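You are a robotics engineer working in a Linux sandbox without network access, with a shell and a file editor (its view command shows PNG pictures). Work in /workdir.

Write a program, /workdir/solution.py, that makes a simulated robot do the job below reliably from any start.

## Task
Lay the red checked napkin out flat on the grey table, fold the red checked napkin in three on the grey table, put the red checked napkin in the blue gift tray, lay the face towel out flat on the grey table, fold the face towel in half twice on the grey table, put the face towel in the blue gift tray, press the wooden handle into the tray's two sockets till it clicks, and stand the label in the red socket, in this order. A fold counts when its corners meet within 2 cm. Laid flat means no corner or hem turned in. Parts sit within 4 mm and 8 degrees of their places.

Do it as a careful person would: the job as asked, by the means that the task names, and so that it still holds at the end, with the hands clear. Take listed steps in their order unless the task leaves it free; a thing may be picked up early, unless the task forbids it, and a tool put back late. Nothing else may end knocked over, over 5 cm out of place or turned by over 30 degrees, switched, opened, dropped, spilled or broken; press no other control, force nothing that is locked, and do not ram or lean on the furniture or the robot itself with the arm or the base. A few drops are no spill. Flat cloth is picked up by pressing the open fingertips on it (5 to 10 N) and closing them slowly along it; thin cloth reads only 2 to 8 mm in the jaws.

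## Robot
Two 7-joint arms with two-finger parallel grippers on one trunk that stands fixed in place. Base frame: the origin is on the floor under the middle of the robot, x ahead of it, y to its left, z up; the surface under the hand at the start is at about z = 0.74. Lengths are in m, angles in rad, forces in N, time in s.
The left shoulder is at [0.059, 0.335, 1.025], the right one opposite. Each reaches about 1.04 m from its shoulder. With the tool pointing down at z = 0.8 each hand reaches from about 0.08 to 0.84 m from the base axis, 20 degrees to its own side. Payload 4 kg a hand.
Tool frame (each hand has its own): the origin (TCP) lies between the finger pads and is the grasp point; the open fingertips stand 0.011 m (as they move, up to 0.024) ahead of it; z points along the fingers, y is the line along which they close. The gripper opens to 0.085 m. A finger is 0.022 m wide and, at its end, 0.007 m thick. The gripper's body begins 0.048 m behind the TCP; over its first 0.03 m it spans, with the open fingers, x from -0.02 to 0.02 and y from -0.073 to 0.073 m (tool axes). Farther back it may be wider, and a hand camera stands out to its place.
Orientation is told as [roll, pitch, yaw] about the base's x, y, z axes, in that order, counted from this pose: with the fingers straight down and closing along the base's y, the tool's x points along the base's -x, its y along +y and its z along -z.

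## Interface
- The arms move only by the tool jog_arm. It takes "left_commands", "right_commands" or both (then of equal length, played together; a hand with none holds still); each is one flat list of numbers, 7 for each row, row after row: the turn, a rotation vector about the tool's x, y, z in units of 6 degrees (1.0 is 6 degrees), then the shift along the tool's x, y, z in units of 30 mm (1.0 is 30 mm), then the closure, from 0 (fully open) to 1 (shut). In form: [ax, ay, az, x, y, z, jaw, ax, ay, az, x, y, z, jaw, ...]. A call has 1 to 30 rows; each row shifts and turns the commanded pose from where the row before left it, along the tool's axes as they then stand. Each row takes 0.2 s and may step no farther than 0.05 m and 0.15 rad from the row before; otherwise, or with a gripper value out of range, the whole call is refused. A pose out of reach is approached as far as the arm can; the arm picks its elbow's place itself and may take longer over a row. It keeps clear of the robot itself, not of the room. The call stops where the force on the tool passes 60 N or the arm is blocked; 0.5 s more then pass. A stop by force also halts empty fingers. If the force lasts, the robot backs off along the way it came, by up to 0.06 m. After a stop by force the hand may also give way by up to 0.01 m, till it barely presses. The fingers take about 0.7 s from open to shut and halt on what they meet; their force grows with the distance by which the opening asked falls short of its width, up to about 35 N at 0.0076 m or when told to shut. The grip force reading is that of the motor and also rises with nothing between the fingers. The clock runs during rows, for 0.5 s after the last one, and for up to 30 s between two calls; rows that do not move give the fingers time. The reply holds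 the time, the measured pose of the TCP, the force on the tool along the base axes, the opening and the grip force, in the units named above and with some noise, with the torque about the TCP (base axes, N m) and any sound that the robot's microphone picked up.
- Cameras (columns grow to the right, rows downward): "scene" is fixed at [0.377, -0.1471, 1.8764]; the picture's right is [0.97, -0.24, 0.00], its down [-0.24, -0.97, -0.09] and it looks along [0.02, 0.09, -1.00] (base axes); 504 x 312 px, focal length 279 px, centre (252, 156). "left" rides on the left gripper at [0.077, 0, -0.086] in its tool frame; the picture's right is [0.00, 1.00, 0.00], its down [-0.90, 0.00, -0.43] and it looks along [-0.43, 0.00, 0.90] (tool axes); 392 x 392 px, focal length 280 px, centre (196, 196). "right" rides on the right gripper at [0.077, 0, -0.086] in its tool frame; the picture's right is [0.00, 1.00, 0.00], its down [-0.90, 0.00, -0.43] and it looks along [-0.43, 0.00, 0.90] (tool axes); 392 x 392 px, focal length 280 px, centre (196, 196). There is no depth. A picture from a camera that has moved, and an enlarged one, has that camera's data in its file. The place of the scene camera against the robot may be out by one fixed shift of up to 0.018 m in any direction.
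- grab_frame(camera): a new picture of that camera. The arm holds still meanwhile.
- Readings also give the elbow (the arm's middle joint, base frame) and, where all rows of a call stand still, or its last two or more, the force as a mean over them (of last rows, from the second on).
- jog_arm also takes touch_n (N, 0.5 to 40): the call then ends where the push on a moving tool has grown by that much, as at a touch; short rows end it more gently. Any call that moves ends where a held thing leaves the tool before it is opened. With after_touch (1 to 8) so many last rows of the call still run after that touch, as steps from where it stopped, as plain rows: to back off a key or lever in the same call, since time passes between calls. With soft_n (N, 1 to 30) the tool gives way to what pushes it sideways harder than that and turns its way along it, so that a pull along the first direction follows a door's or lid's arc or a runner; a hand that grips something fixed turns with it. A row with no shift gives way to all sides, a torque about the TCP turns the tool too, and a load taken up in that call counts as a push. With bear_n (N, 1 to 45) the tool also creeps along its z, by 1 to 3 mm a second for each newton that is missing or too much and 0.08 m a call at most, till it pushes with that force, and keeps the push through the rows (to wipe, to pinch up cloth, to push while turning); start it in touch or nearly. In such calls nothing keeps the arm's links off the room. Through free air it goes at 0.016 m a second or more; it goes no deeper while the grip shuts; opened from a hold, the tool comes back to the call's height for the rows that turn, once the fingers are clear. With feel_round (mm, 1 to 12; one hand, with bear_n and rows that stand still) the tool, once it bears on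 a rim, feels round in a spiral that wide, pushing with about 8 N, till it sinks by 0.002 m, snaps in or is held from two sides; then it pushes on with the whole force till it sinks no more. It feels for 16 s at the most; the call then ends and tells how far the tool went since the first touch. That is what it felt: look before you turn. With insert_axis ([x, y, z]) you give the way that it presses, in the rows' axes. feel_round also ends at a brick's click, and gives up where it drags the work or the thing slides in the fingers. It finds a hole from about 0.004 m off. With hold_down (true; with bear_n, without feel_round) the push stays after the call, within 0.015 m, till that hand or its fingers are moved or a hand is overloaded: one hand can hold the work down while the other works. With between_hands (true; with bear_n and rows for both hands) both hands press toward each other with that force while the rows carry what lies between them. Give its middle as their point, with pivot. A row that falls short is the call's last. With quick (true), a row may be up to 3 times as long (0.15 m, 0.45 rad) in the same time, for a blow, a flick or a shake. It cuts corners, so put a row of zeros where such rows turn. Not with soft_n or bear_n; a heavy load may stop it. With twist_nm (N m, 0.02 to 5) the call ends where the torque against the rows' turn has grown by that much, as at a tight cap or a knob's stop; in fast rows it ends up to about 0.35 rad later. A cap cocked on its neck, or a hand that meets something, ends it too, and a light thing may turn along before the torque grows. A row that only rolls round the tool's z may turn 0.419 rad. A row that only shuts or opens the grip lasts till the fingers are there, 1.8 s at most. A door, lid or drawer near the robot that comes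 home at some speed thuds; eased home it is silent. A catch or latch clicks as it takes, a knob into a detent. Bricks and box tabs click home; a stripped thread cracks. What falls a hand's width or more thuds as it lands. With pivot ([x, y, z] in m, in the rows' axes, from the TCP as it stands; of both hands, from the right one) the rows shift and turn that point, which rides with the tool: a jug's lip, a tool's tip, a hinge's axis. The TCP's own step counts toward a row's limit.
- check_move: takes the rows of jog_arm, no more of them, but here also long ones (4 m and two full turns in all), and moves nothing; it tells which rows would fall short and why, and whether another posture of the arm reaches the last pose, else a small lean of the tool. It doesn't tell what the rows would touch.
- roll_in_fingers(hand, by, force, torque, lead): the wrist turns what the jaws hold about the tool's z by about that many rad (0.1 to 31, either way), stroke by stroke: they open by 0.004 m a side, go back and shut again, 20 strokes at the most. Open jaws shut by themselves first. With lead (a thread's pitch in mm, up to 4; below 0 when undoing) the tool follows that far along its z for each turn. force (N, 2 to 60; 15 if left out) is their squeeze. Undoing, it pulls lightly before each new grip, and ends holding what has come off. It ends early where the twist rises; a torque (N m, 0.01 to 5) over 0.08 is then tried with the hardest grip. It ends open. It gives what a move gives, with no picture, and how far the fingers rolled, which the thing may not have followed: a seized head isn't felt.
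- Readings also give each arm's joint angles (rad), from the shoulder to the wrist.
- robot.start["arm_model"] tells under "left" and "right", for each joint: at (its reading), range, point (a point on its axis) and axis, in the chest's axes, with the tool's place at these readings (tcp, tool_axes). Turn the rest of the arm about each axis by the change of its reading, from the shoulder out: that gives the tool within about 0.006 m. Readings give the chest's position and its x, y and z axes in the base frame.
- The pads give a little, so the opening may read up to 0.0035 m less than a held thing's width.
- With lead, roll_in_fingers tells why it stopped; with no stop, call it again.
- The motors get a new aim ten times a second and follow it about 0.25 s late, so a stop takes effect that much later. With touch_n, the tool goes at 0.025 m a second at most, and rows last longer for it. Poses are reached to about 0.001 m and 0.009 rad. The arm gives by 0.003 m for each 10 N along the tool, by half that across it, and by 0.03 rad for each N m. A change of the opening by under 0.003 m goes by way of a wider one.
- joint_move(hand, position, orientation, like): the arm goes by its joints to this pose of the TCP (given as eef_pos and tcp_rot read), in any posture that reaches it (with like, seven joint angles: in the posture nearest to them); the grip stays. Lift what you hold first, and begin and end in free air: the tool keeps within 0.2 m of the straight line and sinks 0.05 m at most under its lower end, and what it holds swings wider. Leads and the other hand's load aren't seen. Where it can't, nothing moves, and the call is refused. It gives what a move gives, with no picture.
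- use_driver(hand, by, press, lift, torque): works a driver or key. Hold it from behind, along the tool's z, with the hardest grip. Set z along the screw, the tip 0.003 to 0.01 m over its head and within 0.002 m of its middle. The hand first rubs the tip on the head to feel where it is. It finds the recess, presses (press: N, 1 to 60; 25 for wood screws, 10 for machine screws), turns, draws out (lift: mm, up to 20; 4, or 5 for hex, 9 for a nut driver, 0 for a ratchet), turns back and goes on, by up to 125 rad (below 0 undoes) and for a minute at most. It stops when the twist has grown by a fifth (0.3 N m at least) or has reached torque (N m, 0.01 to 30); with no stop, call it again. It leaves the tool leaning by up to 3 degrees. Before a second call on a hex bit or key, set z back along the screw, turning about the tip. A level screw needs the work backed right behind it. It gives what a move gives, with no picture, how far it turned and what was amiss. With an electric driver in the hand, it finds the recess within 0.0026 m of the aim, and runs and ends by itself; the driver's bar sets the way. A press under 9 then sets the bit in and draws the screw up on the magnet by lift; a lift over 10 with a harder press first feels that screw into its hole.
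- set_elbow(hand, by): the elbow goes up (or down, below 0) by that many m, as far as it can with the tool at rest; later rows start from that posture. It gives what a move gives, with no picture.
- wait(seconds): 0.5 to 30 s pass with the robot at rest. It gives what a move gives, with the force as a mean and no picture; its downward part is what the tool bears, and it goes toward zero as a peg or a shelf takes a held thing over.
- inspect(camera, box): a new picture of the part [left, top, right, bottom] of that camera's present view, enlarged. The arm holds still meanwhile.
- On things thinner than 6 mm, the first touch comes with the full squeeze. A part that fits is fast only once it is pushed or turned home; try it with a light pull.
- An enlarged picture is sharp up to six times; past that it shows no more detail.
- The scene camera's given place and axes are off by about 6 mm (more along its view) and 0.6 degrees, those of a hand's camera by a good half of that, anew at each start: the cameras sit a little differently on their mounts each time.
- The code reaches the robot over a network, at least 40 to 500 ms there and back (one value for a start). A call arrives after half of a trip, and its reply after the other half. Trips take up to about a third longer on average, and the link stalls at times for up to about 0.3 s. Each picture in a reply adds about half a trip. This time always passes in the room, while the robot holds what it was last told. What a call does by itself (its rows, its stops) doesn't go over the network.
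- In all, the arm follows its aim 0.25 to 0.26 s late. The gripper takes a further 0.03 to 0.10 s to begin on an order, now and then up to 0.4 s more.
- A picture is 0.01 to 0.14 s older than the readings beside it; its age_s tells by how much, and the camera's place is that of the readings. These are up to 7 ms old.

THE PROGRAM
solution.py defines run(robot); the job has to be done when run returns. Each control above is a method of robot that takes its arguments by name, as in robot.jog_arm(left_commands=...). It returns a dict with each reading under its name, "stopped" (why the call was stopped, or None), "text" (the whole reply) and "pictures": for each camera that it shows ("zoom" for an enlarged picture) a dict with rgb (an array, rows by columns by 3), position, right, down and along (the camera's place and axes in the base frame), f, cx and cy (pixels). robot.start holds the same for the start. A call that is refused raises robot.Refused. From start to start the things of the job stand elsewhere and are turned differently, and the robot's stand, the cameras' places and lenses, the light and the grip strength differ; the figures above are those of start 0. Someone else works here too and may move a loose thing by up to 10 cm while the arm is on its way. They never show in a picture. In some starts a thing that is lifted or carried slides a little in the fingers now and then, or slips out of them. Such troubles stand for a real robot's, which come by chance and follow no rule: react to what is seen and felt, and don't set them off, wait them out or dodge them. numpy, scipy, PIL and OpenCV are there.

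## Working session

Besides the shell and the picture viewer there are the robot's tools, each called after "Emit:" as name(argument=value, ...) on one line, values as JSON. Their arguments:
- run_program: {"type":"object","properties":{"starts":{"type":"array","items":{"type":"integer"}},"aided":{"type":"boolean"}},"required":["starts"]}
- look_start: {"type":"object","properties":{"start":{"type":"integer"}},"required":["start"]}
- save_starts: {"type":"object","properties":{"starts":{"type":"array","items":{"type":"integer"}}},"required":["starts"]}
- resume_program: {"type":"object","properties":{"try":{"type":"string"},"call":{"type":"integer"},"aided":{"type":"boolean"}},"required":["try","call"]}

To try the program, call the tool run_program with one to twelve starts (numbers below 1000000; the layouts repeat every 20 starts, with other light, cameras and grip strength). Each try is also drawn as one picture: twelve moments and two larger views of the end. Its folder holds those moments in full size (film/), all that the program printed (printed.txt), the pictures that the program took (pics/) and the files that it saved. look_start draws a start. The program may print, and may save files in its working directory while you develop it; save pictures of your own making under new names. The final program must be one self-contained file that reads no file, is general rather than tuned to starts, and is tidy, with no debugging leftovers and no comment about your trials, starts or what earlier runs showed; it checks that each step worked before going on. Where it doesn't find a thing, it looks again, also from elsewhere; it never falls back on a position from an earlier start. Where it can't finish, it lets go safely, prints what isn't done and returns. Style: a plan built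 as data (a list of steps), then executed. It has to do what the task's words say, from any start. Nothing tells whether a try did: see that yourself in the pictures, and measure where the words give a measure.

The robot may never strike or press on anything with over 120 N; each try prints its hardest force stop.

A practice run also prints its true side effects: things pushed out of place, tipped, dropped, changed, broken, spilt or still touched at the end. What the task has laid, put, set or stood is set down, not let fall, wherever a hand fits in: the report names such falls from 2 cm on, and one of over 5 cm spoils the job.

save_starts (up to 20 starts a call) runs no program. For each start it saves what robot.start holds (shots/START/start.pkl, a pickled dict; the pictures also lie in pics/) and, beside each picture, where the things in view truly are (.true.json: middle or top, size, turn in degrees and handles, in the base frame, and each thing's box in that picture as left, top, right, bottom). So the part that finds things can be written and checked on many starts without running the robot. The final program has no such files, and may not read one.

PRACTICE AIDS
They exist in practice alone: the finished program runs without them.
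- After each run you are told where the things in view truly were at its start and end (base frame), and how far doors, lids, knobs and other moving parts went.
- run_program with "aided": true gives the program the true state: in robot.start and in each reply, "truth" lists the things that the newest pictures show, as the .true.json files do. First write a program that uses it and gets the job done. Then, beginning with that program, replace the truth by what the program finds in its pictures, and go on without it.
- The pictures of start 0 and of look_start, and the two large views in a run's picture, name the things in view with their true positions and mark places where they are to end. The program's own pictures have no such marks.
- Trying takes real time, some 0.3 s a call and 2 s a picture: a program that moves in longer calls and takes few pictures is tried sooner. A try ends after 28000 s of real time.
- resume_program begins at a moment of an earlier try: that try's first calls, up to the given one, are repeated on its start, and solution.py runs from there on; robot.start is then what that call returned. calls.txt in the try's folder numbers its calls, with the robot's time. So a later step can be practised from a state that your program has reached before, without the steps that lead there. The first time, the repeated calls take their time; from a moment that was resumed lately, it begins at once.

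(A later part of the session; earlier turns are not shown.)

View /workdir/tmp/m.png

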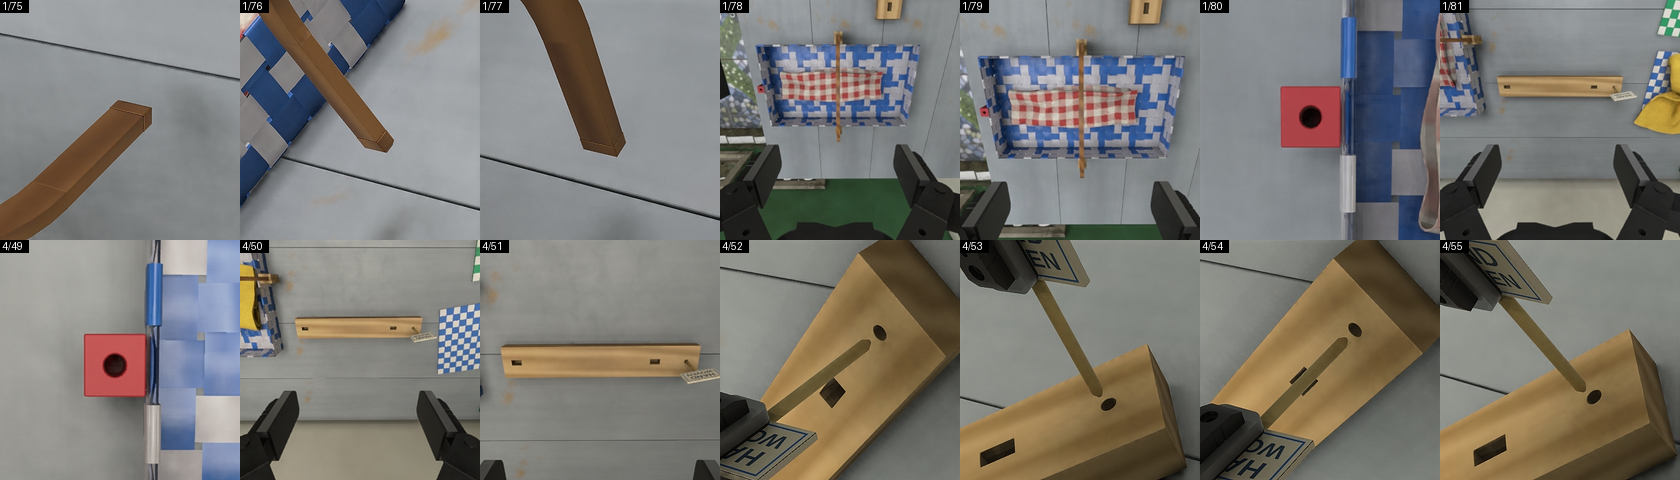

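```bash
cd /workdir && wc -l src/*.py && cat src/10_core.py src/45_worker.py
```

```text
   243 src/10_core.py
    89 src/20_view.py
    68 src/25_calibrate.py
   187 src/30_outline.py
    41 src/40_room.py
   183 src/45_worker.py
   223 src/47_things.py
   189 src/50_cloth.py
   259 src/52_spread.py
   182 src/54_fold.py
   107 src/58_parts.py
   175 src/59_fallen.py
   179 src/60_fitting.py
    60 src/70_plan.py
   121 src/90_dev.py
  2306 total
import copy
import itertools
from collections import Counter, namedtuple

import cv2
import numpy as np
from scipy import ndimage, optimize
from scipy.spatial.transform import Rotation

HANDS = ("left", "right")
SIDE = {"left": 1.0, "right": -1.0}
FULL_OPENING = 0.0853
QUARTER = np.pi / 2
EASY_POSTURE = np.array([-0.7, 0.3, -0.7, 1.5, 0.1, 1.5, 2.5])      # joint angles with the elbow up and the wrist free to wind
GIVE = np.array([0.00015, 0.00015, 0.0003])   # m the arm yields for each newton


class StepFailed(Exception):
    """A step of the plan could not be brought to its end."""


# ------------------------------------------------------------------ geometry

def unit(v):
    v = np.asarray(v, float)
    return v / max(np.linalg.norm(v), 1e-12)


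def heading(angle):
    return np.array([np.cos(angle), np.sin(angle)])


def bearing(v):
    return float(np.arctan2(v[1], v[0]))


def left_of(v):
    return np.array([-v[1], v[0]])


def nearest_turn(angle, to, period=2 * np.pi):
    """The angle plus the multiple of the period that lies nearest to `to`."""
    return to + (angle - to + period / 2) % period - period / 2


def pose(xy, z, yaw=0.0, pitch=0.0, roll=0.0):
    """A tool pose: position, then yaw (not wrapped, it tells the wrist's winding), pitch and roll."""
    return np.array([xy[0], xy[1], z, yaw, pitch, roll], float)


def axes_of(p):
    (cy, cp, cr), (sy, sp, sr) = np.cos(p[3:]), np.sin(p[3:])
    return np.array([[-cy * cp, cy * sp * sr - sy * cr, -cy * sp * cr - sy * sr],
                     [-sy * cp, sy * sp * sr + cy * cr, -sy * sp * cr + cy * sr],
                     [sp, cp * sr, -cp * cr]])


def pose_of(axes, position, yaw):
    """The pose with these tool axes whose yaw lies nearest to the given one."""
    pitch, roll = np.arcsin(np.clip(axes[2, 0], -1, 1)), np.arctan2(axes[2, 1], -axes[2, 2])
    return np.r_[position, nearest_turn(bearing(-axes[:, 0]), yaw), pitch, roll]


def shifted(p, dx=0.0, dy=0.0, dz=0.0):
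    return p + np.array([dx, dy, dz, 0, 0, 0])


def drawn_back(p, by):
    return shifted(p, *(axes_of(p)[:, 2] * -by))


def tip_reach(opening):
    """How far the fingertips stand ahead of the TCP at this opening."""
    return 0.024 - 0.013 * (opening / FULL_OPENING) ** 2.3


# -------------------------------------------------------------------- motion

def sampled(points, marks, times):
    return np.column_stack([np.interp(times, marks, column) for column in points.T])


def rows_for(track):
    """The rows of jog_arm that lead along these poses, each of which has the opening as a seventh number."""
    rows = []
    for before, p in zip(track, track[1:]):
        axes = axes_of(before[:6])
        turn = Rotation.from_matrix(axes.T @ axes_of(p[:6])).as_rotvec() / np.radians(6)
        rows.append([*turn, *(axes.T @ (p[:3] - before[:3]) / 0.03), np.clip(1 - p[6] / FULL_OPENING, 0, 1)])
    return np.array(rows)


def row_sizes(track):
    """Each step of the track, as a share of the longest row allowed."""
    rows = rows_for(track)
    return np.maximum(np.linalg.norm(rows[:, :3], axis=1) / 1.4, np.linalg.norm(rows[:, 3:6], axis=1) / 1.6)


class Reach:
    """What one arm can reach, judged by where its wrist would be."""

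    def __init__(self, start, hand):
        model = start["arm_model"][hand]
        points = np.array(model["point"] + [model["tcp"]]) @ np.array(start["chest axes"]) + start["chest position"]
        self.side = SIDE[hand]
        self.shoulder = points[1]
        self.upper, self.fore, self.hand = np.linalg.norm(np.diff(points[[1, 3, 5, 7]], axis=0), axis=1)

    def to_wrist(self, p):
        return p[:3] - self.hand * axes_of(p)[:, 2] - self.shoulder

    def shortfall(self, p):
        """Above zero where the elbow or the wrist would come too near the end of its range."""
        line = self.to_wrist(p)
        span = np.linalg.norm(line)
        dip = np.arccos(np.clip((span ** 2 + self.fore ** 2 - self.upper ** 2) / (2 * span * self.fore), -1, 1))
        slope = np.arcsin(line[2] / span) - dip
        forearm = np.r_[np.cos(slope) * unit(line[:2]), np.sin(slope)]
        bend = np.arccos(np.clip(forearm @ axes_of(p)[:, 2], -1, 1))
        return max(span - (self.upper + self.fore - 0.02), 0.29 - span, 0.3 * (bend - 1.9))

    def can_wind(self, p):
        return 0.1 < self.side * (p[3] - bearing(self.to_wrist(p))) < 5.7

    def leaned(self, p):
        """The pose, with the tool leaned as far as it takes to bring it within reach."""
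        p = p.copy()
        for _ in range(12):
            short = self.shortfall(p)
            if short <= 1e-4:
                break
            slope = np.array([self.shortfall(p + 1e-3 * np.eye(6)[k]) - short for k in (4, 5)]) / 1e-3
            p[4:] -= unit(slope) * min(0.1, short / max(np.linalg.norm(slope), 1e-6))
        return p


class Arms:
    """Both arms, moved through way points given in the base frame."""

    def __init__(self, robot):
        self.robot = robot
        self.reading = robot.start
        self.aim = {h: np.zeros(6) for h in HANDS}
        self.aim = {h: self.measured(h) for h in HANDS}
        self.gap = {h: FULL_OPENING for h in HANDS}
        self.reach = {h: Reach(robot.start, h) for h in HANDS}
        self.clicks = 0                       # heard so far

    def measured(self, hand):
        roll, pitch, yaw = self.reading[hand + "_tcp_rot"]
        return np.r_[self.reading[hand + "_eef_pos"], nearest_turn(yaw, self.aim[hand][3]), pitch, roll]

    def opening(self, hand):
        return self.reading[hand + "_opening"]

    def holding(self, hand):
        return self.gap[hand] < 0.001 and self.opening(hand) > 0.0006

    def holders(self):
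        return [h for h in HANDS if self.holding(h)]

    def force(self, hand):
        return np.array(self.reading[hand + "_ft_force"])

    def note(self, reply):
        if "left_eef_pos" in reply:
            self.reading = reply
        self.clicks += any("heard" in line and "snap" in line for line in reply["text"].splitlines())
        if 'heard' in reply["text"]: log('#heard', [l for l in reply["text"].splitlines() if 'heard' in l])
        return reply

    def play(self, tracks, gaps=None, **options):
        """Runs one row for each pose of the tracks; gaps holds each hand's opening, or one for each row."""
        count = len(next(iter(tracks.values())))
        tracks = {h: np.column_stack([[self.aim[h], *track], np.r_[self.gap[h], np.broadcast_to((gaps or {}).get(h, self.gap[h]), count)]])
                  for h, track in tracks.items()}
        sizes = np.max([row_sizes(track) for track in tracks.values()], axis=0)
        marks = np.concatenate([k + np.linspace(0, 1, int(size) + 2)[1:] for k, size in enumerate(sizes)])
        tracks = {h: sampled(track, np.arange(count + 1), np.r_[0, marks]) for h, track in tracks.items()}
        rows, count = {h: rows_for(track) for h, track in tracks.items()}, len(marks)
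        for first in range(0, count, 30):
            last = min(first + 30, count)
            reply = self.note(self.robot.jog_arm(**{h + "_commands": rows[h][first:last].ravel().tolist() for h in rows}, **options))
            for hand, track in tracks.items():
                self.aim[hand], self.gap[hand] = track[last, :6], track[last, 6]
            if reply["stopped"] or "bear_n" in options or "out of reach" in reply["text"]:
                for hand in tracks:
                    self.aim[hand] = shifted(self.measured(hand), *(-GIVE * self.force(hand)))
            if reply["stopped"] or "out of reach" in reply["text"]:
                if 'as much as was asked' not in str(reply["stopped"]): log('STOP', str(reply["stopped"])[:70], [l[:260] for l in reply["text"].split("\n") if "out of reach" in l], {h: np.round(self.aim[h], 3).tolist() for h in tracks})
                break
        return reply

    def move(self, paths, gaps=None, speed=0.22, spin=0.7, **options):
        """Moves the hands together through their way points, leaning them where reach asks for it."""
        def durations(points):
            legs = [np.maximum(np.linalg.norm(np.diff(p[:, :3], axis=0), axis=1) / speed,
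                               np.linalg.norm(np.diff(p[:, 3:], axis=0), axis=1) / spin) for p in points.values()]
            return np.r_[0, np.cumsum(np.maximum(np.max(legs, axis=0), 1e-6))]

        points = {h: np.vstack([self.aim[h], np.atleast_2d(p)]) for h, p in paths.items()}
        marks = durations(points)
        points = {h: sampled(p, marks, np.union1d(marks, np.arange(0, marks[-1], 0.04 / speed))) for h, p in points.items()}
        points = {h: np.array([p[0]] + [self.reach[h].leaned(q) for q in p[1:]]) for h, p in points.items()}
        marks = durations(points)
        weights = np.ones(int(np.ceil(marks[-1] / 0.2 + 0.35)))
        if len(weights) > 2:
            weights = np.r_[weights[1:], 0.65, 0.25]
        times = np.cumsum(weights) / weights.sum() * marks[-1]
        return self.play({h: sampled(p, marks, times) for h, p in points.items()}, gaps, **options)

    def take_bearings(self):
        """Takes the measured pose for the commanded one, where the two have drifted apart."""
        for hand in HANDS:
            drift = self.measured(hand) - self.aim[hand]
            if np.linalg.norm(drift[:3]) > 0.003 or np.linalg.norm(drift[3:]) > 0.035:
                log('drift', hand, drift * 1000)
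                self.aim[hand] = self.measured(hand)

    def arrived(self, hand, p):
        return np.linalg.norm(self.aim[hand][:3] - p[:3]) < 0.005 and abs(self.aim[hand][3] - p[3]) < 0.06

    def is_contorted(self, hand):
        joints, p = self.reading[hand + "_joint angles"], self.aim[hand]
        winding = np.pi - SIDE[hand] * (p[3] - bearing(self.reach[hand].to_wrist(p)))
        return joints[1] < -0.35 or abs(joints[2]) > 1.6 or abs(joints[4]) > 1.9 or abs(joints[6] - winding) > np.pi

    def straighten(self, hand, p):
        """Brings the arm to this pose by its joints, in its easy posture, if there is a way."""
        try:
            self.note(self.robot.joint_move(hand=hand, position=p[:3].tolist(), orientation=p[:2:-1].tolist(), like=EASY_POSTURE.tolist()))
        except self.robot.Refused as e:
            log('#REFUSED', str(e)[:300])
            return
        self.aim[hand] = p
        self.aim[hand] = self.measured(hand)
        state(self, 'straightened', [hand])

    def hold(self, gaps, rows=1, **options):
        """Rows that stand still and only work the fingers."""
        return self.play({h: [self.aim[h]] * rows for h in gaps}, gaps, **options)


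# ------------------------------------------------------------ hands and eyes

PATIENCE = 3000                               # s after which nothing is tried over again
CARRY_Z = 0.96
LOOKOUTS = [(x, y) for x in (0.5, 0.74) for y in (-0.12, 0.22, -0.45)]      # together they cover the table
CADDY_LOOKOUT = (0.74, 0.22)
CAMERA_AXES = np.array([[0, 1, 0], [-0.903, 0, -0.43], [-0.43, 0, 0.903]]).T


def fingertips_at(xy, z, yaw, pitch=0.0, roll=0.0, opening=0.0):
    """The tool pose that puts the middle between the fingertips over this point, and their lowest edge at z."""
    p = pose(xy, z, yaw, pitch, roll)
    axes = axes_of(p)
    p[:3] -= axes[:, 2] * tip_reach(opening)
    p[2] += 0.006 * abs(axes[2, 0]) + (opening / 2 + 0.005) * abs(axes[2, 1])
    return p


def tips_of(p, opening=0.0):
    return p[:3] + axes_of(p)[:, 2] * tip_reach(opening)


def camera_over(xy, z, yaw=0.0, pitch=0.0, roll=0.0):
    """The tool pose at this height whose camera has this spot of the table in the clear middle of its picture."""
    p = pose(xy, z, yaw, pitch, roll)
    eye, ray = axes_of(p) @ [0.077, 0, -0.086], axes_of(p) @ [-0.24, 0, 0.97]
    return shifted(p, *-(eye + ray * (TABLE_Z - z - eye[2]) / ray[2])[:2])


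def camera_at(eye, target, yaw):
    """The tool pose with this yaw that puts the camera here and the target in the clear middle of its picture."""
    way = unit(np.asarray(target) - eye)
    ahead, aside = way[:2] @ heading(yaw), way[:2] @ heading(yaw + QUARTER)
    roll = np.arcsin(aside / 0.97)
    p = pose(eye, eye[2], yaw, np.arctan2(0.24, 0.97 * np.cos(roll)) - np.arctan2(ahead, -way[2]), roll)
    return shifted(p, *-(axes_of(p) @ [0.077, 0, -0.086]))


def other(hand):
    return HANDS[1 - HANDS.index(hand)]


class Worker:
    """The robot with its calibrated cameras, and what it knows of the things that stand on the table."""

    def __init__(self, robot):
        self.arms = Arms(robot)
        self.robot = robot
        self.mount = {h: np.zeros(6) for h in HANDS}
        self.blocks = {}
        self.chance = np.random.default_rng(0)
        self.lane = None                      # y of the middle of the free stretch of table

    def is_out_of_time(self):
        return self.arms.reading["time"] > PATIENCE

    def picture(self, hand, box=None):
        arms = self.arms
        if box is None:
            picture = arms.note(self.robot.grab_frame(camera=hand))["pictures"][hand]
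        else:
            picture = arms.note(self.robot.inspect(camera=hand, box=[int(v) for v in box]))["pictures"]["zoom"]
        view = View(picture).remounted(self.mount[hand])
        view.blank_fingers(arms.measured(hand), arms.opening(hand))
        keep_view(view, arms.reading)
        return view

    def close_up(self, hand, points, border=0.012):
        """An enlarged picture of these points, from where the hand stands."""
        tool = self.arms.measured(hand)
        local = ((np.atleast_2d(points) - tool[:3]) @ axes_of(tool) - [0.077, 0, -0.086]) @ CAMERA_AXES
        pixels = 196 + 280 * local[:, :2] / local[:, 2:]
        half = np.clip(np.ptp(pixels, axis=0).max() / 2 + 280 * border / local[:, 2].min() + 8, 33, 196)
        middle = np.clip((pixels.min(0) + pixels.max(0)) / 2, half, 392 - half)
        return self.picture(hand, [*(middle - half), *(middle + half)])

    def reaching(self, hand, xy, z, yaw, pitch=0.0):
        """The pose that puts the fingertips here, leaned no more than reach asks for."""
        p = fingertips_at(xy, z, yaw, pitch)
        for _ in range(3):
            p = fingertips_at(xy, z, *self.arms.reach[hand].leaned(p)[3:])
        return p

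    def over(self, hand, xy, z, turn=0.0):
        """The pose at this height that looks at this spot, leaned as reach asks for it."""
        p = camera_over(xy, z, SIDE[hand] * turn)
        for _ in range(3):
            p = camera_over(xy, z, *self.arms.reach[hand].leaned(p)[3:])
        return p

    def parked(self, hand):
        return pose((0.42, 0.40), 1.08, 0.8, 0.1) if hand == "left" else pose((0.42, -0.45), 1.08, -0.8, 0.1)

    def go(self, paths, gaps=None):
        """Moves these hands through their way points, one after the other if need be, while an idle hand makes room."""
        arms, paths = self.arms, {h: np.atleast_2d(p) for h, p in paths.items()}
        count = len(next(iter(paths.values())))
        arms.take_bearings()
        arms.move({h: paths.get(h, [self.parked(h)] * count) for h in HANDS}, gaps)
        for step in range(count):
            for hand in HANDS[::-1]:
                if hand in paths and not arms.arrived(hand, paths[hand][-1]):
                    arms.move({hand: paths[hand][step]}, gaps)
        return all(arms.arrived(h, p[-1]) for h, p in paths.items())

    def spare_fingers(self):
        """The openings that take the fingers of each empty hand out of its camera's view."""
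        return {h: FULL_OPENING for h in HANDS if not self.arms.holding(h)}

    def let_go(self):
        """Sets down whatever the hands hold, opens them and lifts them clear."""
        arms = self.arms
        if arms.holders():
            arms.move({h: shifted(arms.aim[h], dz=min(0.0, TABLE_Z + 0.035 - arms.aim[h][2])) for h in arms.holders()}, speed=0.025, touch_n=3)
        arms.hold({h: max(0.04, arms.gap[h]) for h in HANDS})
        arms.move({h: shifted(p, dz=max(0.0, CARRY_Z - p[2])) for h, p in arms.aim.items()})

    def withdraw(self):
        self.let_go()
        self.go({h: self.parked(h) for h in HANDS}, self.spare_fingers())

    def relax(self, hands=()):
        """Brings these arms, and any that is twisted, into their easy posture."""
        for hand in HANDS:
            if hand in hands or self.arms.is_contorted(hand):
                self.arms.move({h: shifted(p, dz=max(0.0, 1.03 - p[2])) for h, p in self.arms.aim.items()})
                self.arms.straighten(hand, self.parked(hand))

    def get_ready(self):
        self.relax(HANDS)
        if any(map(self.arms.is_contorted, HANDS)):
            self.go({h: shifted(self.parked(h), *self.chance.uniform(-0.05, 0.1, 3)) for h in HANDS})
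            raise StepFailed("an arm stays twisted")

    def sighted(self, mask, level, place, turn):
        """The outline of what this mask picks out near this place, seen whole and enlarged from above, or None."""
        def outline_in(view, low, high):
            m = Map(view, level, (max(low[0], TABLE_X[0] - 0.06), min(high[0], TABLE_X[1] + 0.03)), (low[1], high[1]))
            found = mask(m)
            return Outline(m, found) if found.sum() * CELL ** 2 > 0.004 else None

        for z in (1.1, 1.16, 1.2):
            place = np.clip(place, (0.34, -0.6), (0.84, 0.42))
            hand = "left" if place[1] > 0.04 else "right"
            self.go({hand: self.over(hand, place, z, turn)}, self.spare_fingers())
            view = self.picture(hand)
            outline = outline_in(view, place - 0.36, place + 0.36)
            if outline is None:
                return None
            if outline.whole and np.linalg.norm(outline.middle - place) < 0.16:
                pixels = view.project(np.c_[outline.ring, np.full(len(outline.ring), level)])
                low, high = pixels.min(0) - 22, pixels.max(0) + 22
                half = min((high - low).max() / 2, 196)
                middle = np.clip((low + high) / 2, half, 392 - half)
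                view = self.picture(hand, [*(middle - half), *(middle + half)])
                sharper = outline_in(view, outline.ring.min(0) - 0.045, outline.ring.max(0) + 0.045)
                return sharper if sharper and sharper.whole else outline
            place = outline.middle
        return None

    def sightings(self, mask, level, place=None, turn=0.0):
        """Yields such outlines, first from over the place where the thing was left, then from all over the table."""
        self.relax()
        for lookout in [place] * (place is not None) + LOOKOUTS:
            outline = self.sighted(mask, level, lookout, turn)
            if outline is not None:
                yield outline

    def calibrate(self, hand):
        """Finds out how this hand's camera sits on its mount, from views of the same things from all sides."""
        side, views = SIDE[hand], []
        middle = np.array([0.46, 0.13 + 0.06 * side]) + self.chance.uniform(-0.015, 0.015, 2)
        for dx, dy, z, yaw, pitch in ((0, -0.12, 1.05, 0.1, 0), (0, 0.1, 1.03, 0.1, 0), (0, 0, 0.96, 0.1, -0.3), (0.1, 0, 1.0, 1.57, 0.5),
                                      (-0.08, 0, 1.0, 1.57, 0.5), (0, 0, 0.96, 3.14, 0.6), (0, 0.1, 1.03, 3.14, 0), (0, -0.12, 1.05, 3.14, 0)):
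            self.go({hand: camera_over(middle + [dx, dy], z, yaw * side, pitch)})
            self.robot.wait(seconds=0.5)
            views.append(self.picture(hand))
        error = mount_error(views)
        if error is None:
            raise StepFailed("the %s camera's views have too little in common" % hand)
        self.mount[hand] += error
```

```bash
cd /workdir && cat src/59_fallen.py
```

```text
# inner: the tool's axes and place in the part's frame, None for its head; slant: how far they are off a pinch square to its face
Hold = namedtuple("Hold", "hand pose inner slant offer")


class PartWork:
    """Carries one part, and brings it back into the right hand if it has fallen."""

    hand = "right"

    def __init__(self, things, part):
        self.things, self.worker, self.arms, self.part = things, things.worker, things.arms, part
        self.loose = False                    # whether it has left the holder and is not yet fast
        self.at = LOOKOUTS[0]                 # where to look first
        self.gap = part.widths[1] + 0.017     # the opening for a pinch

    def move(self, path, hand=hand, **options):
        reply = self.arms.move({hand: path}, **options)
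        self.at = self.arms.aim[hand][:2]
        if self.arms.opening(hand) < 0.002:
            raise StepFailed("the %s slipped out of the fingers" % self.part.name)
        return reply

    def shut_on_head(self, p):
        """Moves the open hand on to this pose, shuts it and tells whether it has the part's head."""
        arms, hand = self.arms, self.hand
        arms.move({hand: p}, speed=0.025, touch_n=4)
        if not arms.arrived(hand, p):
            return False
        arms.hold({hand: np.minimum([0.03, 0.02, 0.014, 0, 0, 0], arms.gap[hand])}, 6); state(arms, 'gripped', [hand])
        return 0.002 < arms.opening(hand) < 0.009

    def pose_near(self, place, border):
        """The part's pose, as told by three views of this place."""
        worker, views = self.worker, []
        hand = "left" if place[1] > 0.04 else "right"
        for offset in ((0, -0.09), (0, 0.09), (0.1, 0)):
            worker.go({hand: worker.over(hand, np.clip(place, (0.34, -0.55), (0.74, 0.38)) + offset, 1.08)}, worker.spare_fingers())
            views.append(worker.close_up(hand, np.r_[place, TABLE_Z + 0.03], border))
        solids = [block for name, block in worker.blocks.items() if name in ("caddy", ("socket", 1), ("socket", -1))]
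        found = pose_in(views, self.part, place, solids, worker.chance)
        log('#pose', _N[0], found[2], found[1], 'down', found[0][:, 2], 'normal', found[0][:, 1])
        return found

    def locate(self):
        """The part's axes and origin: looked for where it fell, or else all over the table, and then from close by."""
        self.worker.relax()
        for place, border in [(self.at, 0.14)] + [(p, 0.3) for p in [self.at] + LOOKOUTS]:
            axes, origin, agreement = self.pose_near(np.array(place), border)
            if agreement > 0.33:
                middle = origin + axes[:, 2] * self.part.length / 2
                axes, origin, agreement = self.pose_near(middle[:2], 1.05 * self.part.length)
                if agreement > 0.5:
                    self.at = middle[:2]
                    return axes * ([-1, -1, 1] if axes[2, 1] > 0 else 1), origin
        raise StepFailed("the %s is nowhere to be seen" % self.part.name)

    def takeover(self):
        """The pose in which the right hand takes the part's head from the left hand."""
        return pose((0.45, self.worker.lane - 0.02), 0.9, -np.pi, 0, -0.78)

    def holds(self, axes, origin):
        """Yields the ways to take hold: by the head, or by a pinch of a shaft, which the left hand may offer to the right."""
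        def placed(hand, inner, axes, origin):
            return pose_of(axes @ inner[0], origin + axes @ inner[1], SIDE[hand] * 2.4)

        takeover, reach = self.takeover(), self.arms.reach["left"]
        for flip in (1, -1):
            yield Hold(self.hand, pose_of(axes * [flip, flip, 1], origin, -2.4), None, 0.0, None)
            for hand, (x, z, angle), roll, tilt in itertools.product(HANDS, self.part.holds, self.part.rolls, np.arange(-2, 3) * 0.39):
                along, slant = flip * np.array([np.sin(angle), 0, np.cos(angle)]), abs(tilt) + abs(roll) / 2
                tool = np.column_stack([along, np.cross([0, 1, 0], along), [0, 1, 0]]) @ Rotation.from_euler("XY", [roll, tilt]).as_matrix()
                inner = tool, np.array([x, 0, z]) - 0.021 * tool[:, 2]
                offer = placed(hand, inner, axes_of(takeover), takeover[:3])
                apt = (hand == "left" and self.at[1] > self.worker.lane - 0.1 and slant == 0 and z == self.part.holds[0][1]
                       and reach.can_wind(offer) and reach.shortfall(offer) <= 0 and hands_apart(offer, takeover, self.gap) > -0.02)
                yield Hold(hand, placed(hand, inner, axes, origin), inner, slant, offer if apt else None)

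    def best_hold(self, axes, origin):
        """The hold that is within reach, clear of other things and soonest leads to the right hand."""
        tray, holder = self.things.find_tray(), self.things.find_holder()
        neighbour = (Block(holder.at(LABEL_SEAT), 0, 0.05, 0.05, FOOT_Z + LABEL.length + 0.012) if self.part is HANDLE else
                     Block(tray.middle, tray.angle, 0.01, HANDLE_SPAN + 0.014, HANDLE_TOP + 0.016))
        blocks, options = [neighbour, Block(origin, 0, 1, 1, TABLE_Z - 0.004), *self.worker.blocks.values()], []
        for hold in self.holds(axes, origin):
            p, reach = hold.pose, self.arms.reach[hold.hand]
            lean = np.arccos(np.clip(axes_of(p)[:, 2] @ DOWN, -1, 1))
            apart = abs(p[1] - self.worker.parked(other(hold.hand))[1])
            if lean < 0.9 and apart > 0.16 and reach.can_wind(p) and reach.shortfall(p) < 0.025:
                room = min(clearance(drawn_back(p, by), self.gap, blocks) - by / 6 for by in (0, 0.03, 0.06))
                cost = (lean + 0.5 * hold.slant + 0.6 * (hold.offer is None) + 20 * max(reach.shortfall(p), 0) + 80 * max(0.008 - room, 0)
                        + 0.05 * abs(p[3]))
                if room > -0.008:
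                    options.append((cost + 0.07 * self.worker.chance.normal(), hold))
        if not options:
            raise StepFailed("no hand can get at the " + self.part.name)
        hold = min(options, key=lambda o: o[0])[1]  #D
        log('#hold', hold.hand, hold.pose, hold.inner and hold.inner[1], hold.slant, hold.offer, min(o[0] for o in options), len(options))
        return min(options, key=lambda o: o[0])[1]

    def pinch(self, hand, p):
        """Feels on to this pose, shuts the hand and tells whether it has a shaft of the part and nothing else."""
        arms = self.arms
        if arms.move({hand: drawn_back(p, -0.004)}, speed=0.012, touch_n=2)["stopped"]:
            arms.move({hand: drawn_back(arms.aim[hand], 0.0012)})
        state(arms, 'touch', [hand])
        arms.hold({hand: np.r_[np.linspace(self.gap, 0, 6)[1:], 0]}, 6)
        state(arms, 'pinched', [hand])
        return self.part.widths[0] < arms.opening(hand) < self.part.widths[1]

    def take_hold(self, hold):
        """Takes this hold and, unless it is that of the head, lifts the part; tells whether the hand has it."""
        arms, hand, p = self.arms, hold.hand, hold.pose
        before = drawn_back(p, 0.06)
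        if self.worker.go({hand: [np.r_[before[:2], 1.04, p[3:]], before]}, {hand: self.gap}):
            if not arms.move({hand: drawn_back(p, 0.015)}, speed=0.025, touch_n=3)["stopped"]:
                if hold.inner is None and self.shut_on_head(p) and arms.opening(hand) < self.part.widths[1]:
                    return True
                if hold.inner is not None and self.pinch(hand, p):
                    self.move(shifted(arms.aim[hand], dz=0.03), hand, speed=0.04)
                    self.move(shifted(arms.aim[hand], dz=0.07), hand, speed=0.1)
                    state(arms, 'lifted', [hand])
                    return True
                arms.hold({hand: self.gap})
            arms.move({hand: before}, speed=0.08)
        arms.move({hand: shifted(arms.aim[hand], dz=0.18)})
        return False

    def lay_down(self, hold):
        """Lays the pinched part flat in the lane, with its head toward the robot as far as the wrist allows."""
        arms, hand = self.arms, hold.hand
        poses = []
        for way in (0, -0.6, 0.6, -1.2):
            axes = np.column_stack([np.r_[heading(way - QUARTER), 0], DOWN, np.r_[heading(way), 0]])
            origin = np.r_[0.44, self.worker.lane, TABLE_Z] - axes[:, 2] * self.part.length / 2
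            p = pose_of(axes @ hold.inner[0], origin + axes @ hold.inner[1], SIDE[hand] * 2.4)
            poses.append(fingertips_at(tips_of(p), TABLE_Z, p[3], *np.clip(p[4:], -0.6, 0.6)))
        p, here = next(filter(arms.reach[hand].can_wind, poses), poses[0]), arms.aim[hand]
        high = max(here[2], HANDLE_TOP + 0.1 if self.part is LABEL and here[1] < self.worker.lane - 0.12 else 0.88)
        self.move([np.r_[here[:2], high, here[3:]], np.r_[p[:2], high, p[3:]], shifted(p, dz=0.06)], hand, speed=0.12)
        self.move(shifted(p, dz=-0.003), hand, speed=0.018, touch_n=2)
        state(arms, 'laid', [hand])
        arms.hold({hand: self.gap + 0.01})
        arms.move({hand: shifted(arms.aim[hand], dz=0.15)})

    def make_ready(self):
        """Moves the fallen part until the left hand can offer it, and tells that hold; None if the right hand has it by the head."""
        for _ in range(6):
            hold = self.best_hold(*self.locate())
            if hold.offer is not None:
                return hold
            if self.take_hold(hold):
                if hold.inner is None:
                    return None
                self.lay_down(hold)
        raise StepFailed("the %s is not to be picked up again" % self.part.name)

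    def hand_over(self, hold):
        """The left hand picks the part up and raises its head, and the right hand takes it from there."""
        arms, takeover = self.arms, self.takeover()
        if not self.take_hold(hold):
            raise StepFailed("the %s is not to be picked up again" % self.part.name)
        self.move([shifted(hold.offer, dz=0.04), hold.offer], "left", speed=0.1, spin=0.5)
        arms.move({self.hand: [drawn_back(takeover, 0.15), drawn_back(takeover, 0.04)]}, {self.hand: 0.05}); state(arms, 'offer')
        if not self.shut_on_head(takeover):
            arms.hold({self.hand: 0.05})
            arms.move({self.hand: drawn_back(arms.aim[self.hand], 0.15)})
            arms.move({self.hand: self.worker.parked(self.hand)})
            self.lay_down(hold)
            raise StepFailed("the %s does not pass from hand to hand" % self.part.name)
        arms.hold({"left": 0.034})
        arms.move({"left": [drawn_back(hold.offer, 0.06), shifted(drawn_back(hold.offer, 0.15), dy=0.15)]})
        arms.move({"left": self.worker.parked("left")}, {"left": FULL_OPENING})
        self.move(pose(takeover[:2], FOOT_Z + self.part.length + 0.05, -QUARTER), speed=0.1, spin=0.5)
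```

```bash
cd /workdir && cat src/60_fitting.py src/70_plan.py
```

```text
FEELS = [np.zeros(2)] + [r * heading(QUARTER + k * np.pi + turn) for r in (0.0017, 0.0033) for turn in (0, 1.05, -1.05) for k in (0, 1)]


class Fitting(PartWork):
    """Takes one part out of the holder and sets it into the tray's sockets."""

    def __init__(self, things, part):
        super().__init__(things, part)
        self.held = self.as_gripped = Held(np.array([0, 0, part.length]), np.eye(3))

    def socket_near(self, place, yaw):
        """The middle of the socket's hole, seen from right above it."""
        worker, target = self.worker, np.r_[place, SOCKET_TOP]
        past_part = np.r_[0.05 * heading(yaw + QUARTER), 0.1] * self.arms.holding(self.hand)
        for height in (0.22, 0.26, 0.3):
            worker.go({self.hand: shifted(camera_at(target + [0, 0, height], target, yaw), *past_part)}, worker.spare_fingers())
            m = Map(worker.close_up(self.hand, target, 0.025), SOCKET_TOP, *np.column_stack([target[:2] - 0.026, target[:2] + 0.026]))
            face = largest(opened(self.part.socket_colour(m.red, m.yellow) & m.seen, 0.001))
            if face.sum() > 100:
                hole = largest(opened(hull_of(face) & (m.light < np.percentile(m.light[face], 70) - 0.55), 0.001))
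                log('socket', face.sum(), hole.sum(), m.place(np.argwhere(hole).mean(0)), m.place(np.argwhere(hull_of(face)).mean(0)), place)
                if 15 < hole.sum() < 170:
                    return m.place(np.argwhere(hole).mean(0))
                target[:2] = m.place(np.argwhere(face).mean(0))
        raise StepFailed("the socket for the %s is not to be seen" % self.part.name)

    def sockets(self):
        """The places of the part's sockets, and the yaw in which it goes into them."""
        tray = self.things.find_tray()
        yaw = nearest_turn(tray.angle + QUARTER, -QUARTER, np.pi)
        if len(self.part.tips) == 1:
            return [self.socket_near(tray.at(RED_SOCKET), yaw)], yaw
        a, b = (self.socket_near(tray.at(0, across), 0.0) for across in self.part.tips)
        return [a, b], nearest_turn(bearing(a - b), yaw, np.pi)

    def take(self):
        """Grips the part in the holder with the tool upright and draws it straight up."""
        arms, hand = self.arms, self.hand
        for _ in range(3):
            holder = self.things.find_holder()
            p = pose(holder.at(self.part.seat), FOOT_Z + self.part.length, nearest_turn(holder.angle, -QUARTER, np.pi))
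            if self.worker.go({hand: [np.r_[p[:2], 1.02, p[3:]], shifted(p, dz=0.04)]}, {hand: 0.04}):
                arms.move({hand: p}, speed=0.025, touch_n=4)
                if self.shut_on_head(p):
                    self.things.loaded, self.loose = False, True
                    self.move(shifted(p, dz=0.035), speed=0.04); state(arms, 'lifted', [hand])
                    return self.move(shifted(p, dz=0.07))
            arms.hold({hand: 0.04})
            arms.move({hand: shifted(arms.aim[hand], dz=0.12)})
        raise StepFailed("the %s is not to be had from the holder" % self.part.name)

    def gauge(self):
        """Holds the part low over the bare table, where the other hand's camera measures how it sits in the fingers.

        If its tips do not show, it is taken to sit as it was gripped."""
        arms, hand, part, lane = self.arms, self.hand, self.part, self.worker.lane
        p = pose((0.44, lane + 0.03), TABLE_Z + 0.033 + part.length, -QUARTER)
        self.move([np.r_[p[:2], arms.aim[hand][2], p[3:]], p], speed=0.12)
        tool = arms.measured(hand)
        tips = tool[:3] + np.array([(x, 0, part.length) for x in part.tips]) @ axes_of(tool).T
        sights = [[] for _ in tips]
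        for x in (0.28, 0.6, 0.22, 0.54):
            eye = np.array([x, lane + 0.27, 1.0])
            arms.move({other(hand): camera_at(eye, tips.mean(0), 0.0)})
            for tip, found in zip(tips, sights):
                view = self.worker.close_up(other(hand), tip - 0.012 * DOWN, 0.035)
                shaft = shaft_in(view, tip, part.colour)
                if shaft:
                    found.append((view.eye, *shaft))
            if all(len(found) > 1 and np.ptp([eye[0] for eye, _, _ in found]) > 0.2 for found in sights):
                break
        else:
            log('#ungauged')
            return self.as_gripped
        ends, ways = [], []
        for found in sights:
            eyes, normals, rays = np.moveaxis(found, 1, 0)
            planes = np.vstack([normals, 0.05 * np.cross(normals, rays)])
            through = np.vstack([eyes, eyes + [part.radius * unit(ray * [1, 1, 0]) for ray in rays]])
            ends.append((np.linalg.lstsq(planes, (planes * through).sum(1), rcond=None)[0] - tool[:3]) @ axes_of(tool))
            ways.append(np.linalg.svd(normals)[2][-1] @ axes_of(tool))
        point = np.mean(ends, axis=0)
        log('gauge', np.array(ends) * 1000, np.array(ways))
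        if len(ends) == 2:
            along = unit(ends[1] - ends[0])
            down = unit(point - along * (point @ along))
        else:
            down = ways[0] * np.sign(ways[0][2])
            along = unit(np.cross([0, 1, 0], down))
        return Held(point, np.column_stack([along, np.cross(down, along), down]))

    def tips(self):
        tool = self.arms.measured(self.hand)
        return tool[:3] + axes_of(tool) @ self.held.point

    def depth(self):
        """How far the tips are below the sockets' tops."""
        return SOCKET_TOP - self.tips()[2]

    def rise(self):
        self.move(shifted(self.arms.aim[self.hand], dz=self.depth() + 0.03), speed=0.06)

    def feel_in(self, middle, yaw):
        """Carries the part over, well away from the table's edge, and feels for the sockets with light touches round their place."""
        arms, hand = self.arms, self.hand
        axes = axes_of(pose(middle, 0, yaw)) @ self.held.axes.T
        p = pose_of(axes, np.r_[middle, SOCKET_TOP + 0.009] - axes @ self.held.point, yaw)
        self.rise()
        x, (_, y, z) = max(p[0], TABLE_X[0] + 0.13), arms.aim[hand][:3]
        self.move([np.r_[x, y, z, p[3:]], np.r_[x, p[1], z, p[3:]], np.r_[p[:2], z, p[3:]], p], speed=0.12)
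        for offset in FEELS:
            for _ in range(2):
                self.move(arms.aim[hand] + np.clip(shifted(p, *offset) - arms.measured(hand), -0.015, 0.015))
            log('miss', (self.tips() - [*middle, SOCKET_TOP]) * 1000, nearest_turn(arms.measured(hand)[3] - p[3], 0))
            self.move(shifted(arms.aim[hand], dz=-0.016 - self.part.depth), speed=0.015, touch_n=3)
            log('depth', self.depth(), arms.force(hand))
            if self.depth() > 0.006:
                return bool(arms.reading["stopped"])
        return False

    def bring_in(self):
        """Gets the part into the right hand and its tips into the sockets; tells whether they went in."""
        arms, hand, hold = self.arms, self.hand, None
        if self.loose and not arms.holding(hand):
            hold, self.held = self.make_ready(), self.as_gripped
            seat = self.things.tray.at(RED_SOCKET if self.part is LABEL else 0)
            if not hold and self.depth() > 0.006 and np.linalg.norm(self.tips()[:2] - seat) < 0.009:
                return True
        if arms.holding(hand):
            self.rise()
        sockets, yaw = self.sockets()
        if hold:
            self.hand_over(hold)
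        elif not self.loose:
            self.take()
        self.held = self.gauge()
        return self.feel_in(np.mean(sockets, axis=0), yaw)

    def press_home(self, clicks):
        """Presses the part in, harder and with a new grip for as long as no click is heard; tells whether it is home."""
        arms, hand = self.arms, self.hand
        for count, force in enumerate(self.part.forces):
            if count:
                arms.hold({hand: 0.016})
                arms.hold({hand: 0}, 3)
            arms.hold({hand: 0}, 8, bear_n=force)
            log('pressed', force, self.depth(), arms.force(hand))
            if arms.clicks > clicks:
                return True
        return self.depth() > self.part.depth - 0.005

    def is_seen_in_red_socket(self):
        """Whether the part's straight shaft is seen to stand there."""
        worker, tray = self.worker, self.things.find_tray()
        target = np.r_[tray.at(RED_SOCKET), SOCKET_TOP]
        for turn in (0.6, -0.6, 1.2, -1.2):
            eye = target + np.r_[-0.12 * heading(tray.angle + turn), 0.26]
            if eye[0] > 0.25 and worker.go({self.hand: camera_at(eye, target, -QUARTER)}, worker.spare_fingers()):
                view = worker.close_up(self.hand, target - 0.012 * DOWN, 0.035)
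                shaft = shaft_in(view, target, self.part.colour)
                log('seen in', turn, shaft and (np.linalg.norm(np.cross(shaft[1], target - view.eye)), shaft[0][2]))
                if shaft and np.linalg.norm(np.cross(shaft[1], target - view.eye)) < 0.01 and abs(shaft[0][2]) < 0.14:
                    return True
        return False

    def fit(self):
        arms, hand = self.arms, self.hand
        for _ in range(6):
            clicks = arms.clicks
            if self.bring_in():
                home = self.press_home(clicks)
                arms.hold({hand: 0.035})
                arms.move({hand: shifted(arms.aim[hand], dz=0.13)})
                if home if self.part is HANDLE else self.is_seen_in_red_socket():
                    return
                break
        raise StepFailed("the %s does not go home" % self.part.name)


# ------------------------------------------------------------------ the plan

# After a failure the job goes on `back` steps earlier; a `tidy` step is also taken when the job is given up.
Step = namedtuple("Step", "name action tries back tidy", defaults=(2, 0, False))


def plan_for(worker):
    things = Things(worker)
    napkin, towel = Folding(things, NAPKIN), Folding(things, TOWEL)
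    return [
        Step("bring the arms into their easy posture", worker.get_ready, 4),
        Step("calibrate the left camera", lambda: worker.calibrate("left"), 3),
        Step("calibrate the right camera", lambda: worker.calibrate("right"), 3),
        Step("survey the table", things.survey),
        Step("slide the holder out of the way", lambda: things.holder_to(HOLDER_AWAY)),
        Step("lay the red checked napkin out flat", napkin.spread),
        Step("fold the red checked napkin in three", napkin.fold_in_three, 8, 1),
        Step("put the red checked napkin in the tray", napkin.strip_into_tray, 6, 2),
        Step("lay the face towel out flat", towel.spread),
        Step("fold the face towel in half", lambda: towel.fold_in_half(FIRST_FOLD), 8, 1),
        Step("fold the face towel in half again", lambda: towel.fold_in_half(SECOND_FOLD), 8, 2),
        Step("put the face towel in the tray", towel.square_into_tray, 5, 3),
        Step("slide the holder within reach", lambda: things.holder_to(HOLDER_AT_HAND)),
        Step("press the wooden handle into the tray's sockets", Fitting(things, HANDLE).fit, 8),
        Step("stand the label in the red socket", Fitting(things, LABEL).fit, 8),
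        Step("slide the holder back to its place", things.holder_back, tidy=True),
        Step("slide the mats back to their places", things.mats_back, tidy=True),
        Step("take the hands clear", worker.withdraw, tidy=True),
    ]


def attempt(worker, step):
    """Takes the step and tells whether it worked; if not, the hands end up empty and clear."""
    try:
        log('#step', round(worker.arms.reading['time']), step.name)
        step.action()
        return True
    except (StepFailed, worker.robot.Refused, ValueError, cv2.error) as trouble:
        print("Could not %s: %s." % (step.name, trouble))
        log('#failed', trouble, *([] if isinstance(trouble, StepFailed) else [__import__('traceback').format_exc()]))
        worker.let_go()
        return False


def run(robot):
    worker = Worker(robot)
    plan, position, failures = plan_for(worker), 0, Counter()
    plan = adjusted(worker, plan)
    while position < len(plan):
        step = plan[position]
        if attempt(worker, step):
            position += 1
            continue
        failures[step] += 1
        if failures[step] >= step.tries or worker.is_out_of_time():
            undone = [step] + [s for s in plan[position + 1:] if not (s.tidy and attempt(worker, s))]
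            print("Not done: %s." % "; ".join(s.name for s in undone))
            return
        position -= step.back
    log('#end', worker.arms.reading['time'])
```

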